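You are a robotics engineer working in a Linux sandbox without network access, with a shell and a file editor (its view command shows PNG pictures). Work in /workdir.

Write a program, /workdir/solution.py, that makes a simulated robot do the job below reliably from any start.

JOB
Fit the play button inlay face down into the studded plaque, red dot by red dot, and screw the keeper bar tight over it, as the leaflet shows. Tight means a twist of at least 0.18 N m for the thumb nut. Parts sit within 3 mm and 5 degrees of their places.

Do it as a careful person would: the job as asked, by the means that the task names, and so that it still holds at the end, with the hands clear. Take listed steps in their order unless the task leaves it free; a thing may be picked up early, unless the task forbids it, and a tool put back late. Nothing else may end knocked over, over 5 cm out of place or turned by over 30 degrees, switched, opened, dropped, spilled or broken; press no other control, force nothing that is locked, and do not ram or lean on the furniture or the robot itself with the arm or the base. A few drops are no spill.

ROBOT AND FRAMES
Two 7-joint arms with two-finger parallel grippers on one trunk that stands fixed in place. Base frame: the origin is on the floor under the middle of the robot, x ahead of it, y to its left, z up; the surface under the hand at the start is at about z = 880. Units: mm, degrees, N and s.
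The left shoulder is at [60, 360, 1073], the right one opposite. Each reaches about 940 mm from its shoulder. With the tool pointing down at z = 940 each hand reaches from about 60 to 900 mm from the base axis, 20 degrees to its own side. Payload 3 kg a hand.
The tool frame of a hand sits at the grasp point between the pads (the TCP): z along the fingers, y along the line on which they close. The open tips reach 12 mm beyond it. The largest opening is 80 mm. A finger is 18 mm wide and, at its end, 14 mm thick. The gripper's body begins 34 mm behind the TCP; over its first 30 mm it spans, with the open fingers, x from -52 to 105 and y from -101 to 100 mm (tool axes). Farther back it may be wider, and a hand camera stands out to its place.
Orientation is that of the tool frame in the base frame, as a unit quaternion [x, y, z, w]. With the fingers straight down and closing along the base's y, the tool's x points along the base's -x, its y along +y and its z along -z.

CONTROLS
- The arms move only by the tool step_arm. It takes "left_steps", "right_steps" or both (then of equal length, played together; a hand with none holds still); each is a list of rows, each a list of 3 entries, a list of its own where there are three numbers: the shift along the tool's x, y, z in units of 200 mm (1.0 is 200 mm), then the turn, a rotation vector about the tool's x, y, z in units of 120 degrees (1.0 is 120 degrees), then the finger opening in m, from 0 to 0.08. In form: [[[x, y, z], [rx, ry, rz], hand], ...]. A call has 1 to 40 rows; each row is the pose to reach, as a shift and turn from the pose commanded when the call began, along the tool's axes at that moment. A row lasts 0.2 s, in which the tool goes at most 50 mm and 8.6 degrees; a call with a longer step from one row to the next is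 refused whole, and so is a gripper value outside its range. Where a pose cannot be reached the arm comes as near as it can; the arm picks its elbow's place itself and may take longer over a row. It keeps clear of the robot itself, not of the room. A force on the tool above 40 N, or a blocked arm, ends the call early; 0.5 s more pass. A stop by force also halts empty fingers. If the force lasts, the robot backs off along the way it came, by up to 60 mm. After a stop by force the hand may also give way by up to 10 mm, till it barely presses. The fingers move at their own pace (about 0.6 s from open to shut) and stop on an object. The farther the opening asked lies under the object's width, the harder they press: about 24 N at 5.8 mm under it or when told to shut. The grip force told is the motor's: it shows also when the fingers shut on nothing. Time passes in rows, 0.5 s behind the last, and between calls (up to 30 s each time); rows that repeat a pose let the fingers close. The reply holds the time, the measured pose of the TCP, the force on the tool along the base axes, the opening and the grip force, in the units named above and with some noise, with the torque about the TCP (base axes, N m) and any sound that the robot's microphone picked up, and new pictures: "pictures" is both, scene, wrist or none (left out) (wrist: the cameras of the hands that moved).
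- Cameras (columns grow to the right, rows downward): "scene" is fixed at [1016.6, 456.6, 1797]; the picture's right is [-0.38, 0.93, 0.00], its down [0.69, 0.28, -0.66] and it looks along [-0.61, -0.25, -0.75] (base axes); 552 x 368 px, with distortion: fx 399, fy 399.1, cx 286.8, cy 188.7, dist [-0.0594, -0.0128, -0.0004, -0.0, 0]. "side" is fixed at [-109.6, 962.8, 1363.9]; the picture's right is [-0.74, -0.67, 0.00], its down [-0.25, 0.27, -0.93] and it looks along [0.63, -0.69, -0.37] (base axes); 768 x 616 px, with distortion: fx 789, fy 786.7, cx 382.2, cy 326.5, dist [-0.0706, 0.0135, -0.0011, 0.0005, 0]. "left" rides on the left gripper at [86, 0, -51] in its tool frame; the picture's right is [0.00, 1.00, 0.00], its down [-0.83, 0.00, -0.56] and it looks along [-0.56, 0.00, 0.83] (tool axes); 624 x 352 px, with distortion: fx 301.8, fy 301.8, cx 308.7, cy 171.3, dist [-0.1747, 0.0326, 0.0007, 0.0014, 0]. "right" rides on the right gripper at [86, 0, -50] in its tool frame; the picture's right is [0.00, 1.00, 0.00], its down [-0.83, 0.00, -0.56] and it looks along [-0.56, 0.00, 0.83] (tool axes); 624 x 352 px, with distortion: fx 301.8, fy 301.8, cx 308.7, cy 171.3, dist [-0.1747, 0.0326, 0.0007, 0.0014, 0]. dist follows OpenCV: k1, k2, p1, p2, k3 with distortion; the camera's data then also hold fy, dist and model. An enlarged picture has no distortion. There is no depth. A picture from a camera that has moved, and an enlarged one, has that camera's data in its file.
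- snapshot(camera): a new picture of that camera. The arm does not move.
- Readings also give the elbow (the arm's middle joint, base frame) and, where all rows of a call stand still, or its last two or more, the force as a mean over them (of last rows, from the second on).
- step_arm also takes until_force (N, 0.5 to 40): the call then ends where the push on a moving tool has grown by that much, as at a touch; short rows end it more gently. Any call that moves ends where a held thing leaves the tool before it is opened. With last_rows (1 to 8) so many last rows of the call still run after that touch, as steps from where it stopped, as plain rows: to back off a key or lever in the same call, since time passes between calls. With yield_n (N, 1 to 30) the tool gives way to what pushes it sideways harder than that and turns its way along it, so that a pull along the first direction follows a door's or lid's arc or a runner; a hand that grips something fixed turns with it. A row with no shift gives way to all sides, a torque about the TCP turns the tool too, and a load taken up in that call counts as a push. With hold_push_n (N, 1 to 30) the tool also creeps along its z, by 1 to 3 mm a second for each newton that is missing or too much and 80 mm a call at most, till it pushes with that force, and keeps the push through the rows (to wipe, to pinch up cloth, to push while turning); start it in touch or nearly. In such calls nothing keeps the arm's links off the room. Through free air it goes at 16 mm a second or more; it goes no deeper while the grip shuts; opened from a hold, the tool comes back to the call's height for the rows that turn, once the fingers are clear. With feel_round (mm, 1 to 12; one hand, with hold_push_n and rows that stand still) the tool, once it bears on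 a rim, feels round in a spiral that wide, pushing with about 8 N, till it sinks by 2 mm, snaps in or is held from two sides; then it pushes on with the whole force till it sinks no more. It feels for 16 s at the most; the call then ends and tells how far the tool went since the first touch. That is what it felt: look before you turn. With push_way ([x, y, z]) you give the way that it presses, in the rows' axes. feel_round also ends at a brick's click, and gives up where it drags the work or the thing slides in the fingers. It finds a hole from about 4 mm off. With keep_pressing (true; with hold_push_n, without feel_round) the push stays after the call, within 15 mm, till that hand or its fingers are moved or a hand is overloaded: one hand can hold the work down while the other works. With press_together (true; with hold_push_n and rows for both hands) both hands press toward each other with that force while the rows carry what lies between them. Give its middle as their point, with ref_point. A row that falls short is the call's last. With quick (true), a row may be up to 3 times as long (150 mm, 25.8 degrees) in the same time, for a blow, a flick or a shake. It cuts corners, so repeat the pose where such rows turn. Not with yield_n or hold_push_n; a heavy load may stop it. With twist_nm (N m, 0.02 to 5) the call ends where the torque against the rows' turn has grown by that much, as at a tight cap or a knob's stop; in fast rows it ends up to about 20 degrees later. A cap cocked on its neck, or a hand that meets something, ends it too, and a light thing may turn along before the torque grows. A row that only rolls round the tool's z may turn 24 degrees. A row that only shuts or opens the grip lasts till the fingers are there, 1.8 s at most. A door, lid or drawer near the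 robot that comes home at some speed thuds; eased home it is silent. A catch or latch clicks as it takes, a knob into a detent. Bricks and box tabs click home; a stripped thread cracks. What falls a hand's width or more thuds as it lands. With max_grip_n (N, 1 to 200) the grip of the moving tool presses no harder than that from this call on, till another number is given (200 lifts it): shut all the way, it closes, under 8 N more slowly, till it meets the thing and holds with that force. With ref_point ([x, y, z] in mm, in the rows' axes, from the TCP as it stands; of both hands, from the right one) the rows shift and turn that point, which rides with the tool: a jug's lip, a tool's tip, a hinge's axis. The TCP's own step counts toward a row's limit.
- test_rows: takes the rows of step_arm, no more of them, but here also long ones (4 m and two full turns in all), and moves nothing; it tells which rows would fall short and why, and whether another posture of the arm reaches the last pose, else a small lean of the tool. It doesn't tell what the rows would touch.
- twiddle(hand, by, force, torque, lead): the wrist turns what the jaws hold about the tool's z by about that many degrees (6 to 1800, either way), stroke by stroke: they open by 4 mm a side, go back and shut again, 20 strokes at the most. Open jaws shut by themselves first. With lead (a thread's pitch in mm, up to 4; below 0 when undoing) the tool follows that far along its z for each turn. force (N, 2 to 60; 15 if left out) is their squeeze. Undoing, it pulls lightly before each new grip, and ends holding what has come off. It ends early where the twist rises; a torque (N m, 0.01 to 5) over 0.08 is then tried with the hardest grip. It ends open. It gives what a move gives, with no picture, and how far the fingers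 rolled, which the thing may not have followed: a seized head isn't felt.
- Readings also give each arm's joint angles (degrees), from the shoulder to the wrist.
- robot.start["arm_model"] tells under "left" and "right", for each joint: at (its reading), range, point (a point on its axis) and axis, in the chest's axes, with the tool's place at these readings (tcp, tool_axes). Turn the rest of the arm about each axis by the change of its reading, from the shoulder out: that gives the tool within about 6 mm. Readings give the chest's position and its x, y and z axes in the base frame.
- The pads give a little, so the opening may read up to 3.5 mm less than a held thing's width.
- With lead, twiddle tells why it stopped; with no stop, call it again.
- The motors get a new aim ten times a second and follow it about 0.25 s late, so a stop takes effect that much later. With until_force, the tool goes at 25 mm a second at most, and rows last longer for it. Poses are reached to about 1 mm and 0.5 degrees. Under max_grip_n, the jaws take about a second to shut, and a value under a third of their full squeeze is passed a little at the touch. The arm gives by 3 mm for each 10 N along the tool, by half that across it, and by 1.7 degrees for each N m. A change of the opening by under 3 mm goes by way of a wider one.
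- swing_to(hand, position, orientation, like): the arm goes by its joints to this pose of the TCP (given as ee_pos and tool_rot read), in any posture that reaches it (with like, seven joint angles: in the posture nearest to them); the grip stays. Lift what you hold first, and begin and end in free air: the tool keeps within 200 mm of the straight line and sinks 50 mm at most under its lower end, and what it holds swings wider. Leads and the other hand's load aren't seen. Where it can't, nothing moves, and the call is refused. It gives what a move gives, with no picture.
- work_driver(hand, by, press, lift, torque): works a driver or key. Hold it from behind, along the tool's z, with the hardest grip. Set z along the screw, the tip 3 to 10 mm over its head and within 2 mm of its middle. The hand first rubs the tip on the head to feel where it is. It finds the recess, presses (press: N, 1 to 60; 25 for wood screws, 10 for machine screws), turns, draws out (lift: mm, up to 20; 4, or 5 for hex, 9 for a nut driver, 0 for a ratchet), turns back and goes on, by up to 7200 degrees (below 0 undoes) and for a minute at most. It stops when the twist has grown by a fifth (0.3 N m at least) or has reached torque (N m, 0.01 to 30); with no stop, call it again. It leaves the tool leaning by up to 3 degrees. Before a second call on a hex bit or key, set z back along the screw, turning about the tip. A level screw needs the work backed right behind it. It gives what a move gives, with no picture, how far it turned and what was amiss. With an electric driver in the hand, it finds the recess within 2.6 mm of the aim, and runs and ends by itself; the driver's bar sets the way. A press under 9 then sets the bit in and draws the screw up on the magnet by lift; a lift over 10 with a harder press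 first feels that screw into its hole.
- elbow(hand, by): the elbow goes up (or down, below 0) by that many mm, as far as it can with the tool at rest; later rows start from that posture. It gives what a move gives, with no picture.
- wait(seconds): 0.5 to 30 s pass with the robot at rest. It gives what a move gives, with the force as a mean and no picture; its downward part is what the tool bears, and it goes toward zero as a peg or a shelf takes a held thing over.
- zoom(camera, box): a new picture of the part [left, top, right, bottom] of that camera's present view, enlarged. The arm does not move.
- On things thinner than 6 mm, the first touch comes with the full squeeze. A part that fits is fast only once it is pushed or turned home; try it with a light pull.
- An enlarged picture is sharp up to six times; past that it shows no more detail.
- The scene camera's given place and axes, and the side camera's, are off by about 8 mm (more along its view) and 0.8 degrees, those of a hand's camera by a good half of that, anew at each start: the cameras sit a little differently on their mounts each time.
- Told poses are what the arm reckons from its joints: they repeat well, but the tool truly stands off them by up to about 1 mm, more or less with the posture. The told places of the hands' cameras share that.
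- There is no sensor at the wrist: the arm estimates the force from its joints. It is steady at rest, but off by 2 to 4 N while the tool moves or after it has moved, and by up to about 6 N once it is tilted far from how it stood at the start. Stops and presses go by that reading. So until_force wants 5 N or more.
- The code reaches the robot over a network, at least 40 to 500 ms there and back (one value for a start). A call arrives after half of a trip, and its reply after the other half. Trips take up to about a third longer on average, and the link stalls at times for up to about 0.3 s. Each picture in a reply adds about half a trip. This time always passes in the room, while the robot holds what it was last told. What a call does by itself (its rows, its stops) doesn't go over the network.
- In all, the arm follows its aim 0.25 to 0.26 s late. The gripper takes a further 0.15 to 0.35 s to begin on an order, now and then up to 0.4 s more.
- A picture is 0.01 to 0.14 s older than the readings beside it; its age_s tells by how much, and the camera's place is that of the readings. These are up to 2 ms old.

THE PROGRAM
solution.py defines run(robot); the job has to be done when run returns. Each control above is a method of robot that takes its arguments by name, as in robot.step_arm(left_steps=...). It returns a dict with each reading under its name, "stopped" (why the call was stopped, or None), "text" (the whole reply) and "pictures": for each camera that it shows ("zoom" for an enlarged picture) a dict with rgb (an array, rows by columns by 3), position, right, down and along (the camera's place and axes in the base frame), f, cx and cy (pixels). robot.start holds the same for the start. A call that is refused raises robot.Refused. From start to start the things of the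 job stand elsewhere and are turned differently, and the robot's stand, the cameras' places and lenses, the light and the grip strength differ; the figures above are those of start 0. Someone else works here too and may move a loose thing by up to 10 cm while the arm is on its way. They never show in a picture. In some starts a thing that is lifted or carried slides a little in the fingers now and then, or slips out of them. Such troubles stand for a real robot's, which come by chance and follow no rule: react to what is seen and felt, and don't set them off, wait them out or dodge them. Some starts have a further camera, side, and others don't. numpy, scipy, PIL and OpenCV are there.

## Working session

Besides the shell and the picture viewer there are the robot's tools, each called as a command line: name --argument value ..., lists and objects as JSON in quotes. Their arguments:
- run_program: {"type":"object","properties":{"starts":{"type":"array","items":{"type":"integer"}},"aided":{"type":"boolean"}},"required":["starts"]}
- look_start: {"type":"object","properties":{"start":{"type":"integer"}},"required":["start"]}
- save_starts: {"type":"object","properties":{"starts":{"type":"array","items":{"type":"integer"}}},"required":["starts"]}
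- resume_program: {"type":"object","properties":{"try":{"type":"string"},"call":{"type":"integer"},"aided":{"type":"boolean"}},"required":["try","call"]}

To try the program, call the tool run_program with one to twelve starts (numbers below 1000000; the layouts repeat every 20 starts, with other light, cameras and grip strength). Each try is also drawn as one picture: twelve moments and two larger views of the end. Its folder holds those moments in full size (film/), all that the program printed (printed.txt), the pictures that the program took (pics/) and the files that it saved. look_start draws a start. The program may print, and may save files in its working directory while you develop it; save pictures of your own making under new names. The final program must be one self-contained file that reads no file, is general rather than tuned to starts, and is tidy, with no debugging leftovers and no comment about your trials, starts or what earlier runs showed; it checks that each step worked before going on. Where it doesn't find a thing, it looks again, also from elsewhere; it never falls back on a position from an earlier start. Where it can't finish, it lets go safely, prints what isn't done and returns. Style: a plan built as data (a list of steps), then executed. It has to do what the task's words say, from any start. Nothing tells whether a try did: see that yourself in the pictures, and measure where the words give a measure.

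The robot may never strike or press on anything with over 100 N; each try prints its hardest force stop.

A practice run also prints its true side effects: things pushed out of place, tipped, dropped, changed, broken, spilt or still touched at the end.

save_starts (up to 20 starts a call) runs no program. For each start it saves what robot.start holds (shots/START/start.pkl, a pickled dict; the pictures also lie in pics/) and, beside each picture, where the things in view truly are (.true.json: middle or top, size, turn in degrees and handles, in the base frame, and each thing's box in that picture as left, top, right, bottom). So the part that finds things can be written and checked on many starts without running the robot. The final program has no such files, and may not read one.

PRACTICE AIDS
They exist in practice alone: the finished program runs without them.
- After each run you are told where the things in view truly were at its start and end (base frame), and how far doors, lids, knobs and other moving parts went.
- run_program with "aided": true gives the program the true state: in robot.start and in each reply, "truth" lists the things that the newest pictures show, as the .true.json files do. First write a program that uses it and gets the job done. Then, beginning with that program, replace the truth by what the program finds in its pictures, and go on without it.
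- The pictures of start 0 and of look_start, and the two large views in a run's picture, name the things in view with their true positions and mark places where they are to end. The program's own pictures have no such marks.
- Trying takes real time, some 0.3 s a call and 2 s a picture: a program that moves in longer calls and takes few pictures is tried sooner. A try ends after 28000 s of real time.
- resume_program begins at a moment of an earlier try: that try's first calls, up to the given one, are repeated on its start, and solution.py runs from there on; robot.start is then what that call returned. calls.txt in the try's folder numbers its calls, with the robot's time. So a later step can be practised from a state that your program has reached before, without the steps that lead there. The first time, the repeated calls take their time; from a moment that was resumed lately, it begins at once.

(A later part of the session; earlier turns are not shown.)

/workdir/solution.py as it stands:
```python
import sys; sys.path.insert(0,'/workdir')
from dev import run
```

```bash
cd /workdir; cp good_019.py solution.py; for s in 140 142 155; do echo == $s; ./LL runs/021_start$s 0 2000 | grep -E "drag|TRUE|DRAG" | sed -E "s/, \('nut'[^)]*\)//g; s/\('lay'[^)]*\), //" | awk '/TRUE/{if($0==p)next; p=$0}1' | grep -v "drag>tr\|use>" | cut -c1-190 | sed -E 's/ yaw [-0-9]+ tl [0-9]+//; s/ op .*(ST [0-9]+)/ \1/' | head -32; done; grep -h -E "40 N|over 40|overload" runs/021_start14[05]/dbg.txt | cut -c1-330
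```

```text
== 140
   TRUE [('bar', [568, -96, 899], 179, 0)]
   TRUE [('bar', [568, -96, 963], 179, 0)]
   TRUE [('bar', [554, -79, 899], 180, 0)]
103 drag>feel r 200.8 [554.8, -78.8, 916.3] Fz -1.4 ST 17  FORCE
104 drag r 202.3 [553.6, -81.7, 916.4] Fz 1.5 ST 5  the force on the tool passed its limit at 40 N (the readings are from aft
## DRAG [ -7. -27.]
   TRUE [('bar', [553, -81, 899], 180, 0)]
136 drag>feel r 269.6 [554.2, -80.9, 916.2] Fz -0.5 ST 17  FORCE
137 drag r 273.3 [541.5, -102.9, 916.3] Fz 5.5 op 0.0 18.8 ['stops so far: 1, the hardest at 40 N']
## DRAG [-14. -24.]
   TRUE [('bar', [544, -99, 899], -180, 0)]
   TRUE [('bar', [545, -99, 961], -180, 0)]
   TRUE [('bar', [568, -76, 899], 180, 0)]
193 drag>feel r 380.5 [567.4, -77.6, 916.3] Fz -0.6 ST 16  FORCE
194 drag r 384.2 [568.4, -104.6, 916.3] Fz 5.6 op 0.0 17.6 ['stops so far: 1, the hardest at 40 N']
## DRAG [  0. -28.]
   TRUE [('bar', [570, -94, 899], -180, 0)]
   TRUE [('bar', [571, -95, 963], -179, 0)]
   TRUE [('bar', [555, 194, 899], -180, 0)]
273 drag>feel l 536.9 [555.7, 194.1, 916.2] Fz 1.1 ST 16  FORCE
274 drag l 539.5 [556.5, 176.1, 916.3] Fz 6.5 op 0.0 17.6 ['stops so far: 1, the hardest at 40 N']
## DRAG [  0. -18.]
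   TRUE [('bar', [556, 183, 899], -180, 0)]
326 drag>feel l 644.9 [555.7, 182.7, 916.1] Fz 0.4 ST 17  FORCE
327 drag l 648.5 [569.4, 206.5, 916.1] Fz 3.5 op 0.0 19.1 ['stops so far: 1, the hardest at 40 N']
## DRAG [14. 24.]
   TRUE [('bar', [566, 199, 899], 180, 0)]
379 drag>feel l 750.6 [566, 198.8, 916.3] Fz 1.3 ST 17  FORCE
380 drag l 753.3 [571.4, 182.7, 916.3] Fz 5.2 op 0.0 18.5 ['stops so far: 1, the hardest at 40 N']
## DRAG [  5. -17.]
   TRUE [('bar', [569, 189, 899], 180, 0)]
   TRUE [('bar', [569, 188, 962], 179, 0)]
== 142
   TRUE [('bar', [644, -226, 899], 165, 0)]
   TRUE [('bar', [644, -226, 963], 164, 0)]
   TRUE [('bar', [555, 70, 899], 179, 0)]
118 drag>feel l 224.6 [555.4, 69.7, 916.4] Fz 0.9 ST 16  FORCE
119 drag l 228.2 [574.7, 88.6, 916.3] Fz 5.5 op 0.0 28.0 
## DRAG [20. 20.]
   TRUE [('bar', [569, 81, 899], 179, 0)]
170 drag>feel l 322.8 [569.6, 82.1, 916.3] Fz -0.4 ST 17  FORCE
171 drag l 326.4 [592.8, 95, 916.4] Fz 6.8 op 0.0 30.6 
## DRAG [24. 14.]
   TRUE [('bar', [585, 89, 899], 179, 0)]
   TRUE [('bar', [585, 90, 962], 179, 0)]
   TRUE [('bar', [558, -131, 905], -175, 90)]
   TRUE [('bar', [558, -131, 963], -175, 90)]
   TRUE [('bar', [517, -29, 918], 90, 0)]
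   TRUE [('bar', [517, -30, 963], 90, 0)]
   TRUE [('bar', [556, -306, 884], -5, 0)]
286 drag>feel r 524.1 [556.8, -304.8, 901.3] Fz 1 ST 21  FORCE
287 drag r 528.9 [547.1, -342.8, 901.2] Fz 4.8 op 0.0 30.0 
## DRAG [-10. -39.]
   TRUE [('bar', [547, -343, 884], -6, 0)]
   TRUE [('bar', [546, -344, 962], -6, 0)]
   TRUE [('bar', [578, -31, 960], -89, 2)]
   TRUE [('nut', [473, -238, 901], 30, 0)]
== 155
   TRUE [('bar', [553, -119, 899], -115, 0)]
   TRUE [('bar', [584, -120, 899], -111, 0)]
   TRUE [('bar', [583, -120, 962], -111, 0)]
   TRUE [('bar', [631, -25, 908], -176, 151)]
119 drag>feel r 238.9 [631.9, -25.1, 929] Fz 4.5 ST 13  FORCE
120 drag r 242.6 [617.5, -48.9, 923.9] Fz 2 op 0.0 33.0 
## DRAG [-14. -24.]
   TRUE [('bar', [624, -27, 907], -174, 151)]
152 drag>feel r 308.6 [624.3, -27.4, 928.8] Fz 3.8 ST 13  FORCE
153 drag r 312.2 [610.6, -51.9, 924.8] Fz 4.6 op 0.0 33.3 
## DRAG [-14. -24.]
   TRUE [('bar', [617, -30, 907], -173, 142)]
104 install>drag r 202.3 [553.6, -81.7, 916.4] yaw 89 tl 0 F [-1.0, -0.5, 1.5] Tz -0.03 op 0.0 1.0 j7 -51 ['stops so far: 1, the hardest at 40 N', 'stopped in row 5 (right hand): the force on the tool passed its limit at 40 N (the readings are from after the stop); the commanded pose is now the measured one'] lag [0. 0. 0.]
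105 install>drag>travel>move r 203.6 [553.8, -82.0, 971.5] yaw 89 tl 0 F [1.0, -0.9, -0.2] Tz -0.12 op 0.0 0.1 j7 -55 ['stops so far: 1, the hardest at 40 N'] lag [ 0.2 -0.3 -0.2]
106 install>find>inspect>travel>move r 205.1 [545.9, -60.5, 1039.7] yaw 89 tl 16 F [-0.1, -0.2, 1.0] Tz 0.04 op 0.0 0.0 j7 -44 ['stops so far: 1, the hardest at 40 N'] lag [-0.4 -0.9 -0.5]
108 install>find>inspect>travel>move r 207.5 [553.1, -96.3, 1046.4] yaw 89 tl 8 F [-0.7, 1.6, -0.3] Tz -0.04 op 0.0 0.1 j7 -67 ['stops so far: 1, the hardest at 40 N'] lag [-0.4 -0.8  0. ]
110 install>pick>travel>move r 213.4 [541.4, -80.9, 971.2] yaw -1 tl 0 F [-0.1, -0.8, -0.2] Tz -0.06 op 31.8 0.0 j7 34 ['stops so far: 1, the hardest at 40 N'] lag [-0.3 -0.1 -0.5]
111 install>pick>feel r 216.3 [541.8, -81.2, 926.2] yaw -1 tl 0 F [0.2, -0.9, -0.2] Tz 0.11 op 31.8 0.1 j7 36 ['stops so far: 1, the hardest at 40 N', "stopped in row 8 (right hand): the force on the tool changed by as much as was asked; the commanded pose now lies on the row's line, as far along as the tool go"] lag [ 0.1 -0.4 
112 install>let_go>travel>move r 217.6 [541.5, -80.9, 972.0] yaw -1 tl 0 F [0.8, -0.4, -0.4] Tz -0.01 op 31.8 0.1 j7 34 ['stops so far: 1, the hardest at 40 N'] lag [-0.2 -0.1  0.3]
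113 install>sits>travel>move r 219.0 [579.9, 20.2, 971.0] yaw -1 tl 0 F [1.1, -2.4, -1.4] Tz 0.09 op 31.8 0.0 j7 44 ['stops so far: 1, the hardest at 40 N'] lag [-0.  -0.1 -0.7]
116 install>find>survey>travel>move r 222.0 [602.0, -109.8, 1198.9] yaw -1 tl 20 F [-0.5, -1.6, 0.7] Tz -0.02 op 31.8 0.1 j7 29 ['stops so far: 1, the hardest at 40 N'] lag [-0.4 -0.7 -0.5]
118 install>find>inspect>travel>move r 229.4 [553.1, -35.2, 1043.3] yaw 90 tl 16 F [0.3, 1.4, -1.6] Tz 0.1 op 31.8 0.0 j7 -42 ['stops so far: 1, the hardest at 40 N'] lag [-0.1  0.   0.2]
120 install>find>inspect>travel>move r 231.8 [553.7, -97.5, 1049.1] yaw 90 tl 8 F [-0.7, 0.9, -0.3] Tz -0.02 op 31.8 0.1 j7 -68 ['stops so far: 1, the hardest at 40 N'] lag [ 0.5 -0.4 -0.2]
122 install>pick>travel>move r 237.8 [553.2, -80.4, 971.2] yaw 179 tl 0 F [1.1, 0.7, 0.0] Tz 0.09 op 31.8 0.1 j7 -142 ['stops so far: 1, the hardest at 40 N'] lag [-0.3 -0.2 -0.6]
123 install>pick>feel r 240.6 [553.9, -80.5, 926.2] yaw 179 tl 0 F [-0.2, 0.3, 0.5] Tz 0.13 op 31.8 0.0 j7 -139 ['stops so far: 1, the hardest at 40 N', "stopped in row 8 (right hand): the force on the tool changed by as much as was asked; the commanded pose now lies on the row's line, as far along as the tool go"] lag [ 0.4 -0.
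124 install>let_go>travel>move r 241.9 [553.5, -80.5, 972.1] yaw 179 tl 0 F [-0.2, 0.2, -0.2] Tz 0.04 op 31.8 0.0 j7 -142 ['stops so far: 1, the hardest at 40 N'] lag [-0.  -0.3  0.3]
125 install>sits>travel>move r 243.4 [580.3, 20.4, 971.4] yaw 179 tl 0 F [0.8, -1.2, -1.1] Tz 0.0 op 31.8 0.1 j7 -130 ['stops so far: 1, the hardest at 40 N'] lag [ 0.4 -0.1 -0.4]
128 install>find>survey>travel>move r 249.3 [598.4, -88.0, 1163.0] yaw 29 tl 16 F [0.8, -3.1, 0.0] Tz -0.03 op 31.8 0.0 j7 0 ['stops so far: 1, the hardest at 40 N'] lag [-0.4  0.4 -0.2]
129 install>find>survey>travel>move r 251.0 [601.5, -108.8, 1199.7] yaw -1 tl 20 F [-1.6, -1.1, -0.4] Tz -0.05 op 31.8 0.0 j7 27 ['stops so far: 1, the hardest at 40 N'] lag [-0.9  0.3  0.1]
131 install>find>inspect>travel>move r 258.7 [553.4, -35.5, 1043.5] yaw 90 tl 16 F [-0.4, -0.9, -1.4] Tz 0.06 op 31.8 0.0 j7 -43 ['stops so far: 1, the hardest at 40 N'] lag [ 0.1 -0.3  0.2]
133 install>find>inspect>travel>move r 261.2 [553.1, -97.6, 1050.1] yaw 90 tl 8 F [1.2, 0.7, 0.2] Tz 0.01 op 31.8 0.0 j7 -68 ['stops so far: 1, the hardest at 40 N'] lag [-0.2 -0.5  0.6]
135 install>drag>travel>move r 265.6 [553.8, -81.0, 972.1] yaw 89 tl 0 F [0.6, -0.6, -1.8] Tz -0.04 op 0.0 19.1 j7 -56 ['stops so far: 1, the hardest at 40 N'] lag [ 0.  -0.4  0.2]
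136 install>drag>feel r 269.6 [554.2, -80.9, 916.2] yaw 89 tl 0 F [-0.6, -0.6, -0.5] Tz 0.02 op 0.0 18.5 j7 -53 ['stops so far: 1, the hardest at 40 N', "stopped in row 17 (right hand): the force on the tool changed by as much as was asked; the commanded pose now lies on the row's line, as far along as the tool g"] lag [ 0.4 -0.
137 install>drag r 273.3 [541.5, -102.9, 916.3] yaw 89 tl 0 F [1.4, 2.2, 5.5] Tz -0.02 op 0.0 18.8 j7 -56 ['stops so far: 1, the hardest at 40 N'] lag [1.7 1.9 0.1]
138 install>drag>travel>move r 274.6 [540.1, -105.3, 969.3] yaw 89 tl 0 F [-0.5, -0.2, -0.9] Tz 0.13 op 0.0 18.6 j7 -58 ['stops so far: 1, the hardest at 40 N'] lag [-1.4 -2.4 -2.6]
139 install>find>inspect>travel>move r 276.1 [538.4, -61.2, 1037.2] yaw 89 tl 16 F [-0.4, -0.4, -0.5] Tz 0.07 op 0.0 18.2 j7 -44 ['stops so far: 1, the hardest at 40 N'] lag [-1.  -1.8 -3.4]
141 install>find>inspect>travel>move r 278.6 [543.6, -115.4, 1043.9] yaw 89 tl 8 F [0.8, 0.4, -1.6] Tz 0.06 op 0.0 18.8 j7 -70 ['stops so far: 1, the hardest at 40 N'] lag [-1.2 -2.2 -2.9]
143 install>pick>travel>move r 285.2 [543.2, -99.8, 968.4] yaw -0 tl 0 F [-0.9, 0.5, 0.3] Tz 0.03 op 31.8 0.0 j7 31 ['stops so far: 1, the hardest at 40 N'] lag [-1.3 -1.7 -3.5]
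144 install>pick>feel r 288.1 [543.3, -100.3, 918.0] yaw -0 tl 0 F [0.1, -0.6, -0.7] Tz -0.06 op 31.8 0.0 j7 33 ['stops so far: 1, the hardest at 40 N'] lag [-1.2 -2.2 -3.2]
146 install>pick>settle>move r 289.7 [543.3, -100.4, 918.0] yaw -0 tl 0 F [-0.2, -0.8, -0.4] Tz -0.05 op 31.8 0.0 j7 33 ['stops so far: 1, the hardest at 40 N'] lag [-0.8 -1.8 -3.7]
147 install>pick>settle>move r 290.8 [543.3, -99.2, 918.0] yaw -0 tl 0 F [0.6, -0.8, 0.5] Tz -0.04 op 31.8 0.0 j7 33 ['stops so far: 1, the hardest at 40 N'] lag [-1.4 -1.8 -3.7]
148 install>pick>feel r 292.8 [543.2, -99.6, 907.3] yaw -0 tl 0 F [-2.6, -1.2, 4.0] Tz 0.11 op 31.8 0.1 j7 34 ['stops so far: 1, the hardest at 40 N'] lag [-1.5 -2.2 -1.4]
150 install>pick>take>fingers r 295.0 [543.4, -99.2, 907.3] yaw -0 tl 0 F [-1.0, -0.8, 4.4] Tz 0.01 op 19.2 23.8 j7 34 ['stops so far: 1, the hardest at 40 N'] lag [-1.3 -1.8 -1.4]
151 install>pick>move r 296.2 [542.9, -99.1, 917.4] yaw -0 tl 0 F [0.7, 0.1, 0.2] Tz 0.03 op 19.2 23.9 j7 33 ['stops so far: 1, the hardest at 40 N'] lag [-1.8 -1.7 -3.3]
152 install>pick>travel>move r 297.5 [543.7, -99.1, 968.6] yaw -0 tl 0 F [-0.3, 0.7, -1.0] Tz -0.06 op 19.2 24.3 j7 31 ['stops so far: 1, the hardest at 40 N'] lag [-1.  -1.7 -3.3]
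154 install>travel>move r 299.3 [567.4, -75.1, 968.6] yaw -0 tl 1 F [1.0, -0.8, 0.1] Tz 0.06 op 19.2 24.0 j7 33 ['stops so far: 1, the hardest at 40 N'] lag [-1.  -1.8 -3.3]
155 install>move r 300.8 [567.6, -75.7, 926.4] yaw -0 tl 1 F [0.8, -2.4, -1.4] Tz 0.19 op 19.2 23.8 j7 34 ['stops so far: 1, the hardest at 40 N'] lag [-0.8 -2.4 -3.3]
156 install>fingers r 301.9 [567.6, -75.7, 926.5] yaw -0 tl 1 F [-0.1, -2.1, -0.7] Tz 0.22 op 29.2 0.1 j7 34 ['stops so far: 1, the hardest at 40 N'] lag [-0.8 -2.4 -3.2]
157 install>let_go>travel>move r 303.0 [567.4, -75.6, 968.5] yaw -0 tl 1 F [0.8, -0.5, -0.6] Tz 0.16 op 29.2 0.0 j7 33 ['stops so far: 1, the hardest at 40 N'] lag [-1.  -2.3 -3.4]
158 install>sits>travel>move r 304.5 [578.4, 18.9, 967.7] yaw -0 tl 0 F [-1.1, -0.1, 0.0] Tz 0.02 op 29.2 0.0 j7 42 ['stops so far: 1, the hardest at 40 N'] lag [-1.6 -1.6 -4.2]
161 install>find>survey>travel>move r 307.6 [601.4, -110.9, 1195.8] yaw -1 tl 20 F [-1.4, -0.6, -0.1] Tz -0.1 op 29.2 0.1 j7 27 ['stops so far: 1, the hardest at 40 N'] lag [-0.7 -1.4 -3.6]
163 install>find>inspect>travel>move r 315.4 [568.1, -31.0, 1039.7] yaw 90 tl 16 F [0.0, -0.8, 0.2] Tz 0.08 op 29.2 0.0 j7 -42 ['stops so far: 1, the hardest at 40 N'] lag [-0.9 -1.4 -3.4]
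165 install>find>inspect>travel>move r 317.8 [566.5, -91.5, 1045.8] yaw 90 tl 8 F [0.7, -0.8, 0.9] Tz -0.01 op 29.2 0.0 j7 -67 ['stops so far: 1, the hardest at 40 N'] lag [-0.5 -2.  -3.5]
167 install>pick>travel>move r 323.8 [543.2, -77.3, 968.7] yaw 180 tl 0 F [0.4, -1.4, 0.1] Tz 0.08 op 32.2 0.0 j7 -143 ['stops so far: 1, the hardest at 40 N'] lag [-1.3 -2.3 -3. ]
168 install>pick>feel r 326.8 [543.4, -77.1, 926.4] yaw 179 tl 0 F [1.4, -0.7, 0.3] Tz 0.06 op 32.2 0.0 j7 -140 ['stops so far: 1, the hardest at 40 N', "stopped in row 7 (right hand): the force on the tool changed by as much as was asked; the commanded pose now lies on the row's line, as far along as the tool go"] lag [-1.1 -2.
169 install>let_go>travel>move r 327.9 [543.3, -76.9, 971.5] yaw 180 tl 0 F [1.2, 0.0, 0.7] Tz 0.04 op 32.2 0.1 j7 -143 ['stops so far: 1, the hardest at 40 N'] lag [-1.2 -1.9 -0.2]
170 install>sits>travel>move r 329.4 [578.8, 17.8, 971.0] yaw 180 tl 0 F [-0.5, -1.0, -0.5] Tz 0.04 op 32.2 0.1 j7 -132 ['stops so far: 1, the hardest at 40 N'] lag [-0.9 -2.4 -0.7]
173 install>find>survey>travel>move r 335.1 [598.5, -89.9, 1162.4] yaw 29 tl 17 F [-0.6, 0.9, 1.0] Tz 0.09 op 32.2 0.1 j7 0 ['stops so far: 1, the hardest at 40 N'] lag [-0.1 -1.5 -0.7]
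174 install>find>survey>travel>move r 336.9 [601.8, -110.0, 1199.5] yaw -1 tl 20 F [-1.7, -1.9, 0.0] Tz -0.12 op 32.2 0.1 j7 26 ['stops so far: 1, the hardest at 40 N'] lag [-0.4 -0.9 -0. ]
176 install>find>inspect>travel>move r 344.4 [568.1, -30.5, 1043.3] yaw 90 tl 16 F [-1.8, 0.3, 1.7] Tz 0.23 op 32.2 0.0 j7 -44 ['stops so far: 1, the hardest at 40 N'] lag [-0.9 -1.2  0.1]
178 install>find>inspect>travel>move r 346.9 [566.6, -90.9, 1049.3] yaw 90 tl 8 F [0.9, -1.4, -0.2] Tz 0.06 op 32.2 0.0 j7 -67 ['stops so far: 1, the hardest at 40 N'] lag [-0.4 -1.8 -0.1]
180 install>pick>travel>move r 353.0 [543.2, -76.7, 971.8] yaw -1 tl 0 F [1.4, -0.6, -0.6] Tz 0.11 op 32.2 0.0 j7 34 ['stops so far: 1, the hardest at 40 N'] lag [-1.  -1.9 -0. ]
181 install>pick>feel r 355.9 [544.0, -77.1, 926.3] yaw -1 tl 0 F [1.0, 0.1, -0.1] Tz 0.0 op 32.2 0.0 j7 35 ['stops so far: 1, the hardest at 40 N', "stopped in row 8 (right hand): the force on the tool changed by as much as was asked; the commanded pose now lies on the row's line, as far along as the tool go"] lag [-0.2 -2.3  0
182 install>let_go>travel>move r 357.1 [544.1, -76.8, 971.7] yaw -0 tl 0 F [0.4, -0.3, -0.3] Tz -0.02 op 32.2 0.0 j7 34 ['stops so far: 1, the hardest at 40 N'] lag [-0.1 -2.  -0.1]
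183 install>sits>travel>move r 358.6 [579.4, 18.4, 971.3] yaw -0 tl 0 F [1.3, -1.0, 0.5] Tz -0.01 op 32.2 0.0 j7 42 ['stops so far: 1, the hardest at 40 N'] lag [-0.4 -2.1 -0.5]
186 install>find>survey>travel>move r 361.9 [602.8, -111.9, 1199.3] yaw -1 tl 20 F [-0.6, -1.1, -0.2] Tz 0.01 op 32.2 0.0 j7 27 ['stops so far: 1, the hardest at 40 N'] lag [ 0.4 -2.5 -0.2]
188 install>find>inspect>travel>move r 369.8 [568.8, -31.8, 1042.9] yaw 90 tl 16 F [0.0, 0.3, -0.3] Tz 0.11 op 32.2 0.1 j7 -44 ['stops so far: 1, the hardest at 40 N'] lag [-0.4 -2.3 -0.3]
190 install>find>inspect>travel>move r 372.3 [568.0, -92.0, 1049.1] yaw 90 tl 8 F [1.4, 0.8, -0.6] Tz 0.15 op 32.2 0.1 j7 -67 ['stops so far: 1, the hardest at 40 N'] lag [ 0.8 -2.6 -0.3]
192 install>drag>travel>move r 376.5 [568.4, -77.3, 971.9] yaw 90 tl 0 F [0.4, -0.5, 0.0] Tz 0.14 op 0.0 17.6 j7 -55 ['stops so far: 1, the hardest at 40 N'] lag [ 0.1 -2.2  0.1]
193 install>drag>feel r 380.5 [567.4, -77.6, 916.3] yaw 90 tl 0 F [0.4, -0.9, -0.6] Tz 0.05 op 0.0 18.0 j7 -53 ['stops so far: 1, the hardest at 40 N', "stopped in row 16 (right hand): the force on the tool changed by as much as was asked; the commanded pose now lies on the row's line, as far along as the tool g"] lag [-0.9 -2.5
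< truncated lines 131-360 >
230 install>find>inspect>travel>move l 539.5 [509.7, 109.7, 1019.2] yaw -105 tl 16 F [2.2, 1.7, 0.2] Tz -0.07 op 0.0 18.4 j7 -59 ['stops so far: 1, the hardest at 40 N'] lag [ 0.3  1.5 -1.4]
232 install>find>inspect>travel>move l 541.6 [509.8, 134.7, 1028.8] yaw -105 tl 8 F [-0.7, 0.4, -0.6] Tz 0.0 op 0.0 19.1 j7 -95 ['stops so far: 1, the hardest at 40 N'] lag [ 0.6  0.9 -1.1]
234 install>pick>travel>move l 546.0 [496.6, 133.3, 970.9] yaw 180 tl 0 F [1.1, 1.5, 1.3] Tz -0.23 op 65.6 0.1 j7 -157 ['stops so far: 1, the hardest at 40 N'] lag [ 0.4  1.4 -1.6]
235 install>pick>feel l 548.9 [496.1, 132.2, 925.7] yaw 180 tl 0 F [0.9, 0.9, 1.3] Tz -0.03 op 65.6 0.1 j7 -143 ['stops so far: 1, the hardest at 40 N', "stopped in row 7 (left hand): the force on the tool changed by as much as was asked; the commanded pose now lies on the row's line, as far along as the tool got"] lag [-0.1  0.
236 install>let_go>travel>move l 550.2 [496.1, 132.4, 972.2] yaw 180 tl 0 F [0.3, 0.6, -0.9] Tz -0.11 op 65.6 0.1 j7 -160 ['stops so far: 1, the hardest at 40 N'] lag [-0.1  0.5 -0.3]
237 install>sits>travel>move l 551.8 [528.5, 20.7, 972.3] yaw 180 tl 0 F [0.7, 0.3, 0.8] Tz -0.23 op 65.6 0.0 j7 -124 ['stops so far: 1, the hardest at 40 N'] lag [-1.3  0.6 -0.2]
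240 install>find>survey>travel>move l 557.8 [548.5, 125.2, 1155.4] yaw -36 tl 16 F [-0.5, -0.3, -2.0] Tz -0.06 op 65.6 0.0 j7 -4 ['stops so far: 1, the hardest at 40 N'] lag [-0.6  0.1  0.6]
241 install>find>survey>travel>move l 559.6 [553.3, 150.9, 1198.6] yaw -0 tl 20 F [-0.2, -0.3, -0.5] Tz -0.09 op 65.6 0.0 j7 30 ['stops so far: 1, the hardest at 40 N'] lag [-0.3  0.8  0.4]
243 install>find>inspect>travel>move l 567.8 [558.2, 132.0, 1022.2] yaw -0 tl 16 F [-0.4, 1.3, 0.3] Tz 0.06 op 65.6 0.0 j7 34 ['stops so far: 1, the hardest at 40 N'] lag [-0.3  0.6 -0.2]
245 install>find>inspect>travel>move l 570.0 [504.6, 132.3, 1031.9] yaw -0 tl 8 F [1.4, 0.1, -1.2] Tz -0.16 op 65.6 0.1 j7 12 ['stops so far: 1, the hardest at 40 N'] lag [-0.5  0.9  0.2]
247 install>pick>travel>move l 576.2 [488.4, 131.5, 980.1] yaw -158 tl 1 F [0.9, 0.5, 0.1] Tz -0.02 op 65.6 0.0 j7 -138 ['stops so far: 1, the hardest at 40 N'] lag [-0.5  0.1  0.1]
248 install>pick>travel>move l 577.8 [486.5, 131.7, 972.7] yaw 180 tl 0 F [-0.2, 1.1, -0.2] Tz 0.08 op 65.6 0.1 j7 -160 ['stops so far: 1, the hardest at 40 N'] lag [-0.1  0.3  0.1]
249 install>pick>feel l 580.7 [486.5, 131.8, 925.9] yaw 180 tl 0 F [1.2, 0.5, 3.2] Tz -0.13 op 65.6 0.2 j7 -145 ['stops so far: 1, the hardest at 40 N', "stopped in row 7 (left hand): the force on the tool changed by as much as was asked; the commanded pose now lies on the row's line, as far along as the tool got"] lag [-0.1  0.
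250 install>let_go>travel>move l 582.0 [486.4, 131.7, 972.7] yaw 180 tl 0 F [-0.5, 0.5, -1.8] Tz 0.21 op 65.6 0.1 j7 -162 ['stops so far: 1, the hardest at 40 N'] lag [-0.2  0.3  0.1]
251 install>sits>travel>move l 583.8 [527.8, 19.9, 971.6] yaw 180 tl 0 F [0.3, 0.5, -0.2] Tz -0.15 op 65.6 0.0 j7 -124 ['stops so far: 1, the hardest at 40 N'] lag [-1.1 -0.1 -1. ]
254 install>find>survey>travel>move l 589.9 [550.0, 129.8, 1161.9] yaw -30 tl 17 F [0.4, -1.3, -1.5] Tz -0.11 op 65.6 0.1 j7 2 ['stops so far: 1, the hardest at 40 N'] lag [ 0.   0.6 -0.1]
255 install>find>survey>travel>move l 591.7 [554.6, 150.3, 1197.8] yaw -0 tl 20 F [0.3, 0.5, -1.6] Tz 0.06 op 65.6 0.1 j7 30 ['stops so far: 1, the hardest at 40 N'] lag [ 0.6  0.3 -0.3]
257 install>find>inspect>travel>move l 600.3 [556.6, 131.7, 1022.0] yaw -0 tl 16 F [-0.4, 0.0, -0.4] Tz -0.06 op 65.6 0.1 j7 33 ['stops so far: 1, the hardest at 40 N'] lag [-0.3  0.4 -0.4]
259 install>find>inspect>travel>move l 602.5 [505.6, 131.5, 1031.9] yaw -1 tl 8 F [0.0, -0.2, -0.8] Tz -0.03 op 65.6 0.1 j7 12 ['stops so far: 1, the hardest at 40 N'] lag [0.  0.2 0.3]
261 install>drag>travel>move l 607.4 [508.5, 132.2, 972.2] yaw -90 tl 0 F [0.4, -0.8, 0.3] Tz -0.17 op 0.0 20.8 j7 -64 ['stops so far: 1, the hardest at 40 N'] lag [ 0.   0.9 -0.3]
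262 install>drag>feel l 611.2 [508.8, 131.7, 918.8] yaw -90 tl 0 F [0.2, -0.2, 0.2] Tz -0.05 op 0.0 20.7 j7 -49 ['stops so far: 1, the hardest at 40 N', "stopped in row 15 (left hand): the force on the tool changed by as much as was asked; the commanded pose now lies on the row's line, as far along as the tool go"] lag [0.3 0.4 
263 install>drag l 616.1 [489.8, 164.8, 918.9] yaw -90 tl 0 F [4.5, -4.5, 4.5] Tz 0.0 op 0.0 20.4 j7 -60 ['stops so far: 1, the hardest at 40 N'] lag [ 1.3 -1.1  0.1]
264 install>drag>travel>move l 617.4 [488.4, 166.4, 970.9] yaw -90 tl 0 F [0.8, -1.0, -0.6] Tz -0.16 op 0.0 20.7 j7 -79 ['stops so far: 1, the hardest at 40 N'] lag [-1.4  1.6 -1.6]
265 install>find>inspect>travel>move l 619.0 [487.5, 118.8, 1018.4] yaw -90 tl 16 F [1.5, 0.8, 0.0] Tz -0.18 op 0.0 20.4 j7 -64 ['stops so far: 1, the hardest at 40 N'] lag [-1.4  1.4 -2.4]
267 install>find>survey>travel>move l 634.1 [553.2, 150.1, 1196.4] yaw 0 tl 20 F [0.7, 0.1, -2.4] Tz 0.02 op 0.0 20.7 j7 2 ['stops so far: 1, the hardest at 40 N'] lag [-0.8  0.1 -1.7]
269 install>find>inspect>travel>move l 641.5 [555.4, 133.1, 1020.0] yaw 0 tl 16 F [1.3, -0.5, 0.3] Tz -0.15 op 0.0 20.8 j7 -3 ['stops so far: 1, the hardest at 40 N'] lag [-1.5  1.8 -2.4]
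271 install>find>inspect>travel>move l 643.6 [502.4, 132.6, 1029.5] yaw 0 tl 8 F [1.7, -0.6, -0.2] Tz -0.12 op 0.0 20.4 j7 -4 ['stops so far: 1, the hardest at 40 N'] lag [-1.2  1.3 -2.1]
273 install>pick>travel>move l 649.7 [496.3, 133.3, 977.5] yaw -158 tl 1 F [0.6, 0.4, 0.1] Tz 0.04 op 65.9 0.0 j7 -136 ['stops so far: 1, the hardest at 40 N'] lag [-0.4  1.8 -2.4]
274 install>pick>travel>move l 651.2 [494.4, 132.8, 970.1] yaw 180 tl 0 F [0.9, 0.3, 0.4] Tz -0.02 op 65.9 0.1 j7 -157 ['stops so far: 1, the hardest at 40 N'] lag [-1.3  1.2 -2.4]
275 install>pick>feel l 654.1 [494.6, 133.0, 926.1] yaw -180 tl 0 F [1.6, 1.1, 1.3] Tz 0.11 op 65.6 0.0 j7 -144 ['stops so far: 1, the hardest at 40 N', "stopped in row 7 (left hand): the force on the tool changed by as much as was asked; the commanded pose now lies on the row's line, as far along as the tool got"] lag [-1.1  1.
276 install>let_go>travel>move l 655.4 [495.0, 133.0, 972.2] yaw -180 tl 0 F [1.9, 0.5, -2.0] Tz -0.08 op 65.9 0.1 j7 -158 ['stops so far: 1, the hardest at 40 N'] lag [-0.7  1.4 -0.3]
277 install>sits>travel>move l 656.9 [528.1, 21.4, 972.1] yaw -180 tl 0 F [0.4, 1.0, -1.4] Tz -0.09 op 65.9 0.0 j7 -123 ['stops so far: 1, the hardest at 40 N'] lag [-1.2  1.5 -0.4]
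280 install>find>survey>travel>move l 662.9 [548.6, 130.2, 1162.0] yaw -30 tl 17 F [0.4, -0.3, -1.3] Tz -0.16 op 65.9 0.0 j7 2 ['stops so far: 1, the hardest at 40 N'] lag [-1.1  1.1 -0.3]
281 install>find>survey>travel>move l 664.6 [552.6, 151.0, 1197.9] yaw 0 tl 20 F [-0.5, -1.0, -0.5] Tz -0.17 op 65.9 0.1 j7 31 ['stops so far: 1, the hardest at 40 N'] lag [-1.   1.  -0.5]
283 install>find>inspect>travel>move l 672.0 [555.5, 132.4, 1022.4] yaw -0 tl 16 F [-0.5, 0.6, -0.1] Tz -0.08 op 65.9 0.0 j7 33 ['stops so far: 1, the hardest at 40 N'] lag [-1.   1.1 -0.2]
285 install>find>inspect>travel>move l 674.2 [504.1, 132.1, 1031.9] yaw 0 tl 8 F [0.5, 0.4, -0.5] Tz -0.16 op 65.9 0.0 j7 14 ['stops so far: 1, the hardest at 40 N'] lag [-1.   0.8  0. ]
287 install>pick>use>park>travel>move l 677.4 [480.0, 101.3, 1249.7] yaw -0 tl 0 F [0.2, 0.0, -1.2] Tz 0.04 op 65.9 0.1 j7 15 ['stops so far: 1, the hardest at 40 N'] lag [ 0.   1.3 -0.3]
288 install>pick>use>park>move l 679.9 [479.9, 401.0, 1250.2] yaw -0 tl 0 F [0.8, 0.2, 0.2] Tz -0.06 op 65.9 0.0 j7 -22 ['stops so far: 1, the hardest at 40 N'] lag [-0.1  1.   0.2]
289 install>pick>use>move r 682.2 [478.0, -99.6, 1250.4] yaw 0 tl 0 F [0.5, 2.2, 1.0] Tz -0.12 op 80.0 0.0 j7 28 ['stops so far: 1, the hardest at 40 N'] lag [-2.   0.4  0.4]
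290 install>pick>travel>move r 685.1 [493.2, 131.4, 972.6] yaw 0 tl 0 F [0.0, 1.6, -0.1] Tz 0.05 op 65.9 0.2 j7 56 ['stops so far: 1, the hardest at 40 N'] lag [-3.  -0.1  0.2]
291 install>pick>feel r 687.9 [493.2, 132.1, 926.3] yaw 0 tl 0 F [-0.8, 2.2, 3.5] Tz -0.02 op 65.9 0.2 j7 58 ['stops so far: 1, the hardest at 40 N'] lag [-3.   0.6  1.8]
293 install>pick>settle>move r 689.7 [493.8, 132.8, 926.3] yaw 0 tl 0 F [-1.2, 2.0, 1.1] Tz 0.03 op 65.9 0.1 j7 58 ['stops so far: 1, the hardest at 40 N'] lag [-2.7  0.1  1.1]
294 install>pick>settle>move r 690.8 [495.4, 132.9, 926.3] yaw 0 tl 0 F [-0.6, 2.1, 0.4] Tz 0.03 op 65.9 0.0 j7 58 ['stops so far: 1, the hardest at 40 N'] lag [-3.   0.3  1.1]
295 install>pick>feel r 692.1 [495.3, 133.0, 926.2] yaw 0 tl 0 F [0.2, 1.6, 1.3] Tz 0.01 op 65.9 0.2 j7 58 ['stops so far: 1, the hardest at 40 N', "stopped in row 3 (right hand): the force on the tool changed by as much as was asked; the commanded pose now lies on the row's line, as far along as the tool go"] lag [-3.1  0.4  0.
296 install>pick>move r 693.2 [495.0, 133.3, 927.5] yaw 0 tl 0 F [-0.1, 1.2, 0.9] Tz -0.09 op 65.9 0.0 j7 58 ['stops so far: 1, the hardest at 40 N'] lag [-3.4  0.7  0.5]
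297 install>let_go>travel>move r 694.4 [495.2, 132.7, 972.2] yaw 0 tl 0 F [0.2, 2.1, 0.4] Tz 0.04 op 65.9 0.1 j7 56 ['stops so far: 1, the hardest at 40 N'] lag [-3.2  0.1 -0.2]
298 install>sits>travel>move r 695.9 [527.5, 20.1, 972.1] yaw 0 tl 0 F [0.2, 3.1, 0.4] Tz -0.06 op 65.9 0.1 j7 44 ['stops so far: 1, the hardest at 40 N'] lag [-2.3 -0.1 -0.3]
301 install>find>survey>use>park>travel>move r 699.3 [477.6, -100.5, 1249.6] yaw 0 tl 0 F [0.0, 1.9, 0.7] Tz -0.08 op 65.9 0.1 j7 28 ['stops so far: 1, the hardest at 40 N'] lag [-2.4 -0.5 -0.4]
302 install>find>survey>use>park>move r 701.6 [479.4, -400.5, 1249.8] yaw 0 tl 0 F [1.1, 3.0, 1.4] Tz -0.12 op 65.9 0.1 j7 -4 ['stops so far: 1, the hardest at 40 N'] lag [-0.6 -0.5 -0.2]
303 install>find>survey>use>move l 703.9 [479.3, 100.4, 1250.5] yaw 0 tl 0 F [1.6, 0.6, -0.2] Tz -0.12 op 65.9 0.0 j7 8 ['stops so far: 1, the hardest at 40 N'] lag [-0.7  0.4  0.5]
304 install>find>survey>travel>move l 705.5 [553.1, 150.6, 1198.2] yaw -0 tl 20 F [1.1, -0.9, -0.8] Tz -0.04 op 65.9 0.0 j7 6 ['stops so far: 1, the hardest at 40 N'] lag [-0.5  0.6 -0.2]
306 install>find>inspect>travel>move l 713.3 [555.2, 132.5, 1022.4] yaw -0 tl 16 F [0.2, -0.2, 0.0] Tz -0.16 op 65.9 0.1 j7 2 ['stops so far: 1, the hardest at 40 N'] lag [-1.3  1.2 -0.2]
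308 install>find>inspect>travel>move l 726.1 [503.4, 130.4, 1031.9] yaw 0 tl 8 F [0.6, 0.8, 0.1] Tz 0.07 op 65.9 0.0 j7 4 ['stops so far: 1, the hardest at 40 N'] lag [-1.7  1.1  0. ]
310 install>drag>travel>move l 732.2 [506.4, 132.7, 973.1] yaw -90 tl 0 F [0.4, 0.0, 0.1] Tz -0.18 op 0.0 20.0 j7 -64 ['stops so far: 1, the hardest at 40 N'] lag [-1.7  1.2  0.3]
311 install>drag>feel l 736.0 [506.3, 132.4, 919.1] yaw -90 tl 0 F [0.6, 0.1, 1.8] Tz -0.03 op 0.0 19.2 j7 -48 ['stops so far: 1, the hardest at 40 N', "stopped in row 15 (left hand): the force on the tool changed by as much as was asked; the commanded pose now lies on the row's line, as far along as the tool go"] lag [-1.8  0.9
312 install>drag l 740.9 [525.4, 166.8, 918.9] yaw -90 tl 0 F [-3.2, -2.7, 3.7] Tz -0.08 op 0.0 20.2 j7 -52 ['stops so far: 1, the hardest at 40 N'] lag [-2.7  0.6 -0.2]
313 install>drag>travel>move l 742.2 [526.7, 166.9, 971.8] yaw -90 tl 0 F [0.5, -0.1, -2.2] Tz -0.14 op 0.0 19.7 j7 -65 ['stops so far: 1, the hardest at 40 N'] lag [ 1.3  0.1 -1. ]
314 install>find>inspect>travel>move l 744.4 [504.9, 123.9, 1019.9] yaw -120 tl 16 F [1.4, 0.4, -0.7] Tz -0.25 op 0.0 19.5 j7 -89 ['stops so far: 1, the hardest at 40 N'] lag [ 0.7 -0.  -0.8]
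316 install>find>inspect>travel>move l 755.8 [518.9, 143.8, 1048.3] yaw -120 tl 8 F [-1.0, 0.1, -0.3] Tz 0.05 op 0.0 19.9 j7 -110 ['stops so far: 1, the hardest at 40 N'] lag [ 0.4  0.4 -0.5]
318 install>pick>travel>move l 760.8 [498.0, 131.7, 971.8] yaw -180 tl 0 F [0.3, -0.9, -1.1] Tz -0.08 op 65.9 0.1 j7 -156 ['stops so far: 1, the hardest at 40 N'] lag [ 0.7  0.3 -1. ]
319 install>pick>feel l 763.7 [498.1, 131.4, 926.0] yaw -180 tl 0 F [1.0, 0.3, 1.4] Tz -0.08 op 65.6 0.1 j7 -142 ['stops so far: 1, the hardest at 40 N', "stopped in row 7 (left hand): the force on the tool changed by as much as was asked; the commanded pose now lies on the row's line, as far along as the tool got"] lag [ 0.8 -0
320 install>let_go>travel>move l 765.0 [497.3, 131.0, 972.8] yaw -180 tl 0 F [0.9, 0.7, -0.6] Tz -0.03 op 65.9 0.1 j7 -158 ['stops so far: 1, the hardest at 40 N'] lag [ 0.  -0.4  0. ]
321 install>sits>travel>move l 766.6 [529.3, 19.6, 972.0] yaw -180 tl 0 F [0.6, 0.7, -0.5] Tz -0.13 op 65.9 0.1 j7 -123 ['stops so far: 1, the hardest at 40 N'] lag [ 0.4 -0.2 -0.8]
324 install>find>survey>travel>move l 772.5 [550.2, 128.5, 1162.0] yaw -29 tl 17 F [0.5, 0.4, -2.2] Tz 0.04 op 65.9 0.1 j7 2 ['stops so far: 1, the hardest at 40 N'] lag [ 0.1 -0.9 -0. ]
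325 install>find>survey>travel>move l 774.2 [554.0, 150.3, 1198.6] yaw -0 tl 20 F [0.9, -0.8, -1.4] Tz 0.03 op 65.9 0.0 j7 30 ['stops so far: 1, the hardest at 40 N'] lag [-0.1 -0.   0.5]
327 install>find>inspect>travel>move l 781.4 [558.7, 131.7, 1022.5] yaw 0 tl 16 F [-0.8, 0.3, -1.7] Tz -0.06 op 65.9 0.1 j7 35 ['stops so far: 1, the hardest at 40 N'] lag [-0.2  0.1  0.2]
329 install>find>inspect>travel>move l 783.5 [507.7, 132.0, 1031.7] yaw -0 tl 8 F [2.2, 0.1, -0.7] Tz -0.03 op 65.9 0.0 j7 13 ['stops so far: 1, the hardest at 40 N'] lag [0.1 0.4 0.1]
331 install>pick>travel>move l 789.6 [490.7, 130.6, 979.5] yaw -157 tl 1 F [0.8, -0.2, -0.4] Tz 0.01 op 65.9 0.0 j7 -137 ['stops so far: 1, the hardest at 40 N'] lag [ 0.4 -0.9 -0.4]
332 install>pick>travel>move l 791.2 [488.5, 131.5, 972.8] yaw -180 tl 0 F [1.0, -0.5, 1.0] Tz -0.06 op 65.9 0.0 j7 -158 ['stops so far: 1, the hardest at 40 N'] lag [ 0.6 -0.   0.3]
333 install>pick>feel l 794.2 [488.7, 131.9, 925.9] yaw -180 tl 0 F [0.7, 0.3, 1.1] Tz -0.02 op 65.9 0.3 j7 -144 ['stops so far: 1, the hardest at 40 N', "stopped in row 7 (left hand): the force on the tool changed by as much as was asked; the commanded pose now lies on the row's line, as far along as the tool got"] lag [0.8 0.4
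334 install>let_go>travel>move l 795.5 [489.0, 131.7, 972.1] yaw -180 tl 0 F [1.7, 0.5, -1.2] Tz -0.08 op 65.9 0.0 j7 -159 ['stops so far: 1, the hardest at 40 N'] lag [ 1.1  0.2 -0.4]
335 withdraw>let_go>travel>move l 796.4 [489.1, 131.8, 972.0] yaw -180 tl 0 F [1.7, 0.8, -1.3] Tz -0.04 op 65.9 0.1 j7 -159 ['stops so far: 1, the hardest at 40 N'] lag [ 1.2  0.3 -0.5]
336 withdraw>park>travel>move l 801.4 [480.3, 102.9, 1226.4] yaw -15 tl 0 F [1.1, -0.9, -1.4] Tz -0.13 op 79.7 0.2 j7 -17 ['stops so far: 1, the hardest at 40 N'] lag [-0.4  0.2  0.5]
337 withdraw>park>travel>move l 802.7 [479.9, 99.6, 1249.6] yaw -0 tl 0 F [0.7, 1.0, -2.4] Tz -0.13 op 79.7 0.0 j7 -2 ['stops so far: 1, the hardest at 40 N'] lag [-0.1 -0.4 -0.4]
338 withdraw>park>move l 805.0 [480.0, 400.1, 1250.2] yaw -0 tl 0 F [0.1, -0.1, -1.2] Tz -0.19 op 79.7 0.0 j7 -31 ['stops so far: 1, the hardest at 40 N'] lag [0.  0.1 0.2]
```

```bash
cd /workdir; ./LL runs/021_start153 134 200 | grep -v "scan \|plaque \[" | sed -E "s/, \('nut'[^)]*\)//g" | cut -c1-150; echo; ./LL runs/021_start155 313 365 | grep -v "scan \|plaque \[" | cut -c1-170
```

```text
66 fingers r 134.5 [630.3, -28.6, 929] yaw 90 tl 0 Fz -0.9 op 29.3 0.1 
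   DROP placed
## PLACED keeper bar 100 0 90; trying again
67 let_go>tr r 135.6 [630.2, -29, 973] yaw 90 tl 0 Fz 1 op 29.3 0.0 
68 sits>tr r 137.0 [530, -29.8, 972.6] yaw 90 tl 0 Fz 2.3 op 29.3 0.1 
   TRUE [('bar', [626, -28, 891], 89, 53)]
   FIT16 c70 sits>measure_seat keeper bar [529.2 -30.4 918.6] yaw 90.4 tilt 0.2 q 0.12 s -21
71 find>survey>tr r 141.4 [554.7, -160.8, 1199.1] yaw 0 tl 20 Fz -1.3 op 29.3 0.0 
73 find>inspect>tr r 149.1 [572.1, -59.5, 1077.4] yaw 140 tl 8 Fz 1.5 op 29.3 0.0 
74 find>inspect>tr r 151.1 [576.3, -30.4, 1041.8] yaw -180 tl 16 Fz 2 op 29.3 0.1 
76 find>inspect>tr r 153.6 [644.5, -26.3, 1049.1] yaw -180 tl 8 Fz -0.5 op 29.3 0.1 
   FIT17 c77 find>inspect keeper bar [626.5 -28.2 892.3] yaw 88.7 tilt 5.7 q 0.46 s 63
78 find>inspect>tr r 160.2 [512.3, -66.3, 1066.9] yaw 90 tl 16 Fz 0.1 op 29.3 0.1 
80 find>inspect>tr r 162.6 [516, -127, 1074] yaw 90 tl 8 Fz 0.1 op 29.3 0.1 
   FIT18 c81 find>inspect keeper bar [ 507.5 -107.8  894.1] yaw 0.0 tilt 97.0 q 0.69 s 87
82 find>survey>tr r 168.5 [554.5, -160.6, 1198.3] yaw 0 tl 20 Fz -1.1 op 29.3 0.0 
84 find>inspect>tr r 176.7 [594.5, 4.9, 1042.7] yaw 130 tl 16 Fz -0.2 op 29.3 0.1 
85 find>inspect>tr r 177.6 [594.4, 4.6, 1042.6] yaw 130 tl 16 Fz 0.4 op 29.3 0.0 
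87 find>inspect>tr r 179.9 [637.3, -38.6, 1049.1] yaw 130 tl 8 Fz 0.7 op 29.3 0.0 
   FIT19 c88 find>inspect keeper bar [625.6 -28.4 890.4] yaw 88.6 tilt 54.3 q 0.85 s 164
89 stand_up>tr r 184.2 [605.7, -27.4, 972.4] yaw 88 tl 14 Fz 0.3 op 80.2 0.0 
90 stand_up>feel r 187.5 [605.8, -28, 916.4] yaw 88 tl 14 Fz 0.3 op 80.2 0.0 ["ST 11  FORCE
91 stand_up>move r 188.5 [606, -27.9, 917.5] yaw 88 tl 14 Fz 0.6 op 80.2 0.1 
92 stand_up>tr r 189.8 [605.9, -27.7, 973.6] yaw 88 tl 14 Fz -0.1 op 80.2 0.0 
93 find>inspect>tr r 193.8 [579.5, -26.7, 1031.3] yaw 179 tl 16 Fz 1 op 80.2 0.1 
95 find>inspect>tr r 196.0 [640.9, -27.6, 1037.3] yaw 179 tl 8 Fz 1.2 op 80.2 0.1 
   FIT20 c96 find>inspect keeper bar [625.8 -28.4 890.1] yaw 88.7 tilt 53.8 q 0.73 s 135

154 drag>tr r 313.4 [610.5, -51.3, 970.8] yaw 96 tl 0 Fz 2.3 op 0.0 33.3 
## DRAG [-14. -24.]
155 find>inspect>tr r 314.9 [605.9, -5.5, 1045.6] yaw 96 tl 16 Fz -1 op 0.0 33.6 
   TRUE [('bar', [617, -30, 907], -173, 142), ('nut', [595, 174, 901], 96, 0), ('nut', [660, -44, 901], 161, 0)]
157 find>inspect>tr r 317.1 [617.2, -44.2, 1052.3] yaw 95 tl 8 Fz 0.7 op 0.0 33.9 
   FIT35 c158 find>inspect keeper bar [617.5 -30.3 907.1] yaw 7.1 tilt 39.3 q 0.77 s 139
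159 stand_up>tr r 323.2 [620.3, -45.9, 970.9] yaw 10 tl 14 Fz 2.5 op 79.5 0.1 
160 stand_up>feel r 325.5 [619.8, -46, 938.9] yaw 10 tl 14 Fz 2.6 op 79.5 0.0 ["ST 7  FORCE
161 stand_up>move r 326.5 [620, -45.7, 939.9] yaw 10 tl 14 Fz 1.3 op 79.5 0.1 
162 stand_up>tr r 327.5 [620.2, -45.4, 972.2] yaw 10 tl 14 Fz 0.3 op 79.5 0.0 
163 find>inspect>tr r 330.7 [611.4, 15.7, 1046.9] yaw 97 tl 16 Fz 2.1 op 79.5 0.0 
165 find>inspect>tr r 333.0 [616.9, -44.3, 1053.8] yaw 97 tl 8 Fz 2 op 79.5 0.0 
   FIT36 c166 find>inspect keeper bar [617.2 -30.5 906.9] yaw 7.2 tilt 37.3 q 0.72 s 140
167 stand_up>tr r 339.1 [619.9, -44.8, 971.6] yaw 10 tl 14 Fz 2.2 op 79.5 0.0 
168 stand_up>feel r 341.5 [619.6, -45.5, 938.7] yaw 10 tl 14 Fz 3.8 op 79.5 0.1 ["ST 7  FORCE
169 stand_up>move r 342.5 [619.5, -45.4, 939.6] yaw 10 tl 14 Fz 2 op 79.5 0.0 
170 stand_up>tr r 343.5 [619.8, -45.5, 972.2] yaw 10 tl 14 Fz 1.2 op 79.5 0.1 
171 find>inspect>tr r 346.7 [611.6, 15.9, 1046.8] yaw 97 tl 16 Fz 1.3 op 79.5 0.0 
173 find>inspect>tr r 349.1 [618.5, -44.5, 1054.2] yaw 97 tl 7 Fz 1.7 op 79.5 0.0 
   FIT37 c174 find>inspect keeper bar [617.5 -30.5 907.2] yaw 7.3 tilt 37.5 q 0.72 s 138
175 stand_up>tr r 355.3 [620.3, -45.5, 971.9] yaw 10 tl 15 Fz 1 op 79.5 0.2 
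176 stand_up>feel r 357.6 [620.8, -45.4, 939.2] yaw 10 tl 15 Fz 3.7 op 79.5 0.0 ["ST 7  FORCE
177 stand_up>move r 358.6 [620, -44.8, 940.1] yaw 10 tl 15 Fz 1 op 79.5 0.1 
178 stand_up>tr r 359.6 [620.5, -45, 972.3] yaw 10 tl 15 Fz -0.9 op 79.5 0.0 
179 find>inspect>tr r 362.8 [611.2, 16.2, 1047.4] yaw 97 tl 16 Fz -0.7 op 79.5 0.0 
```

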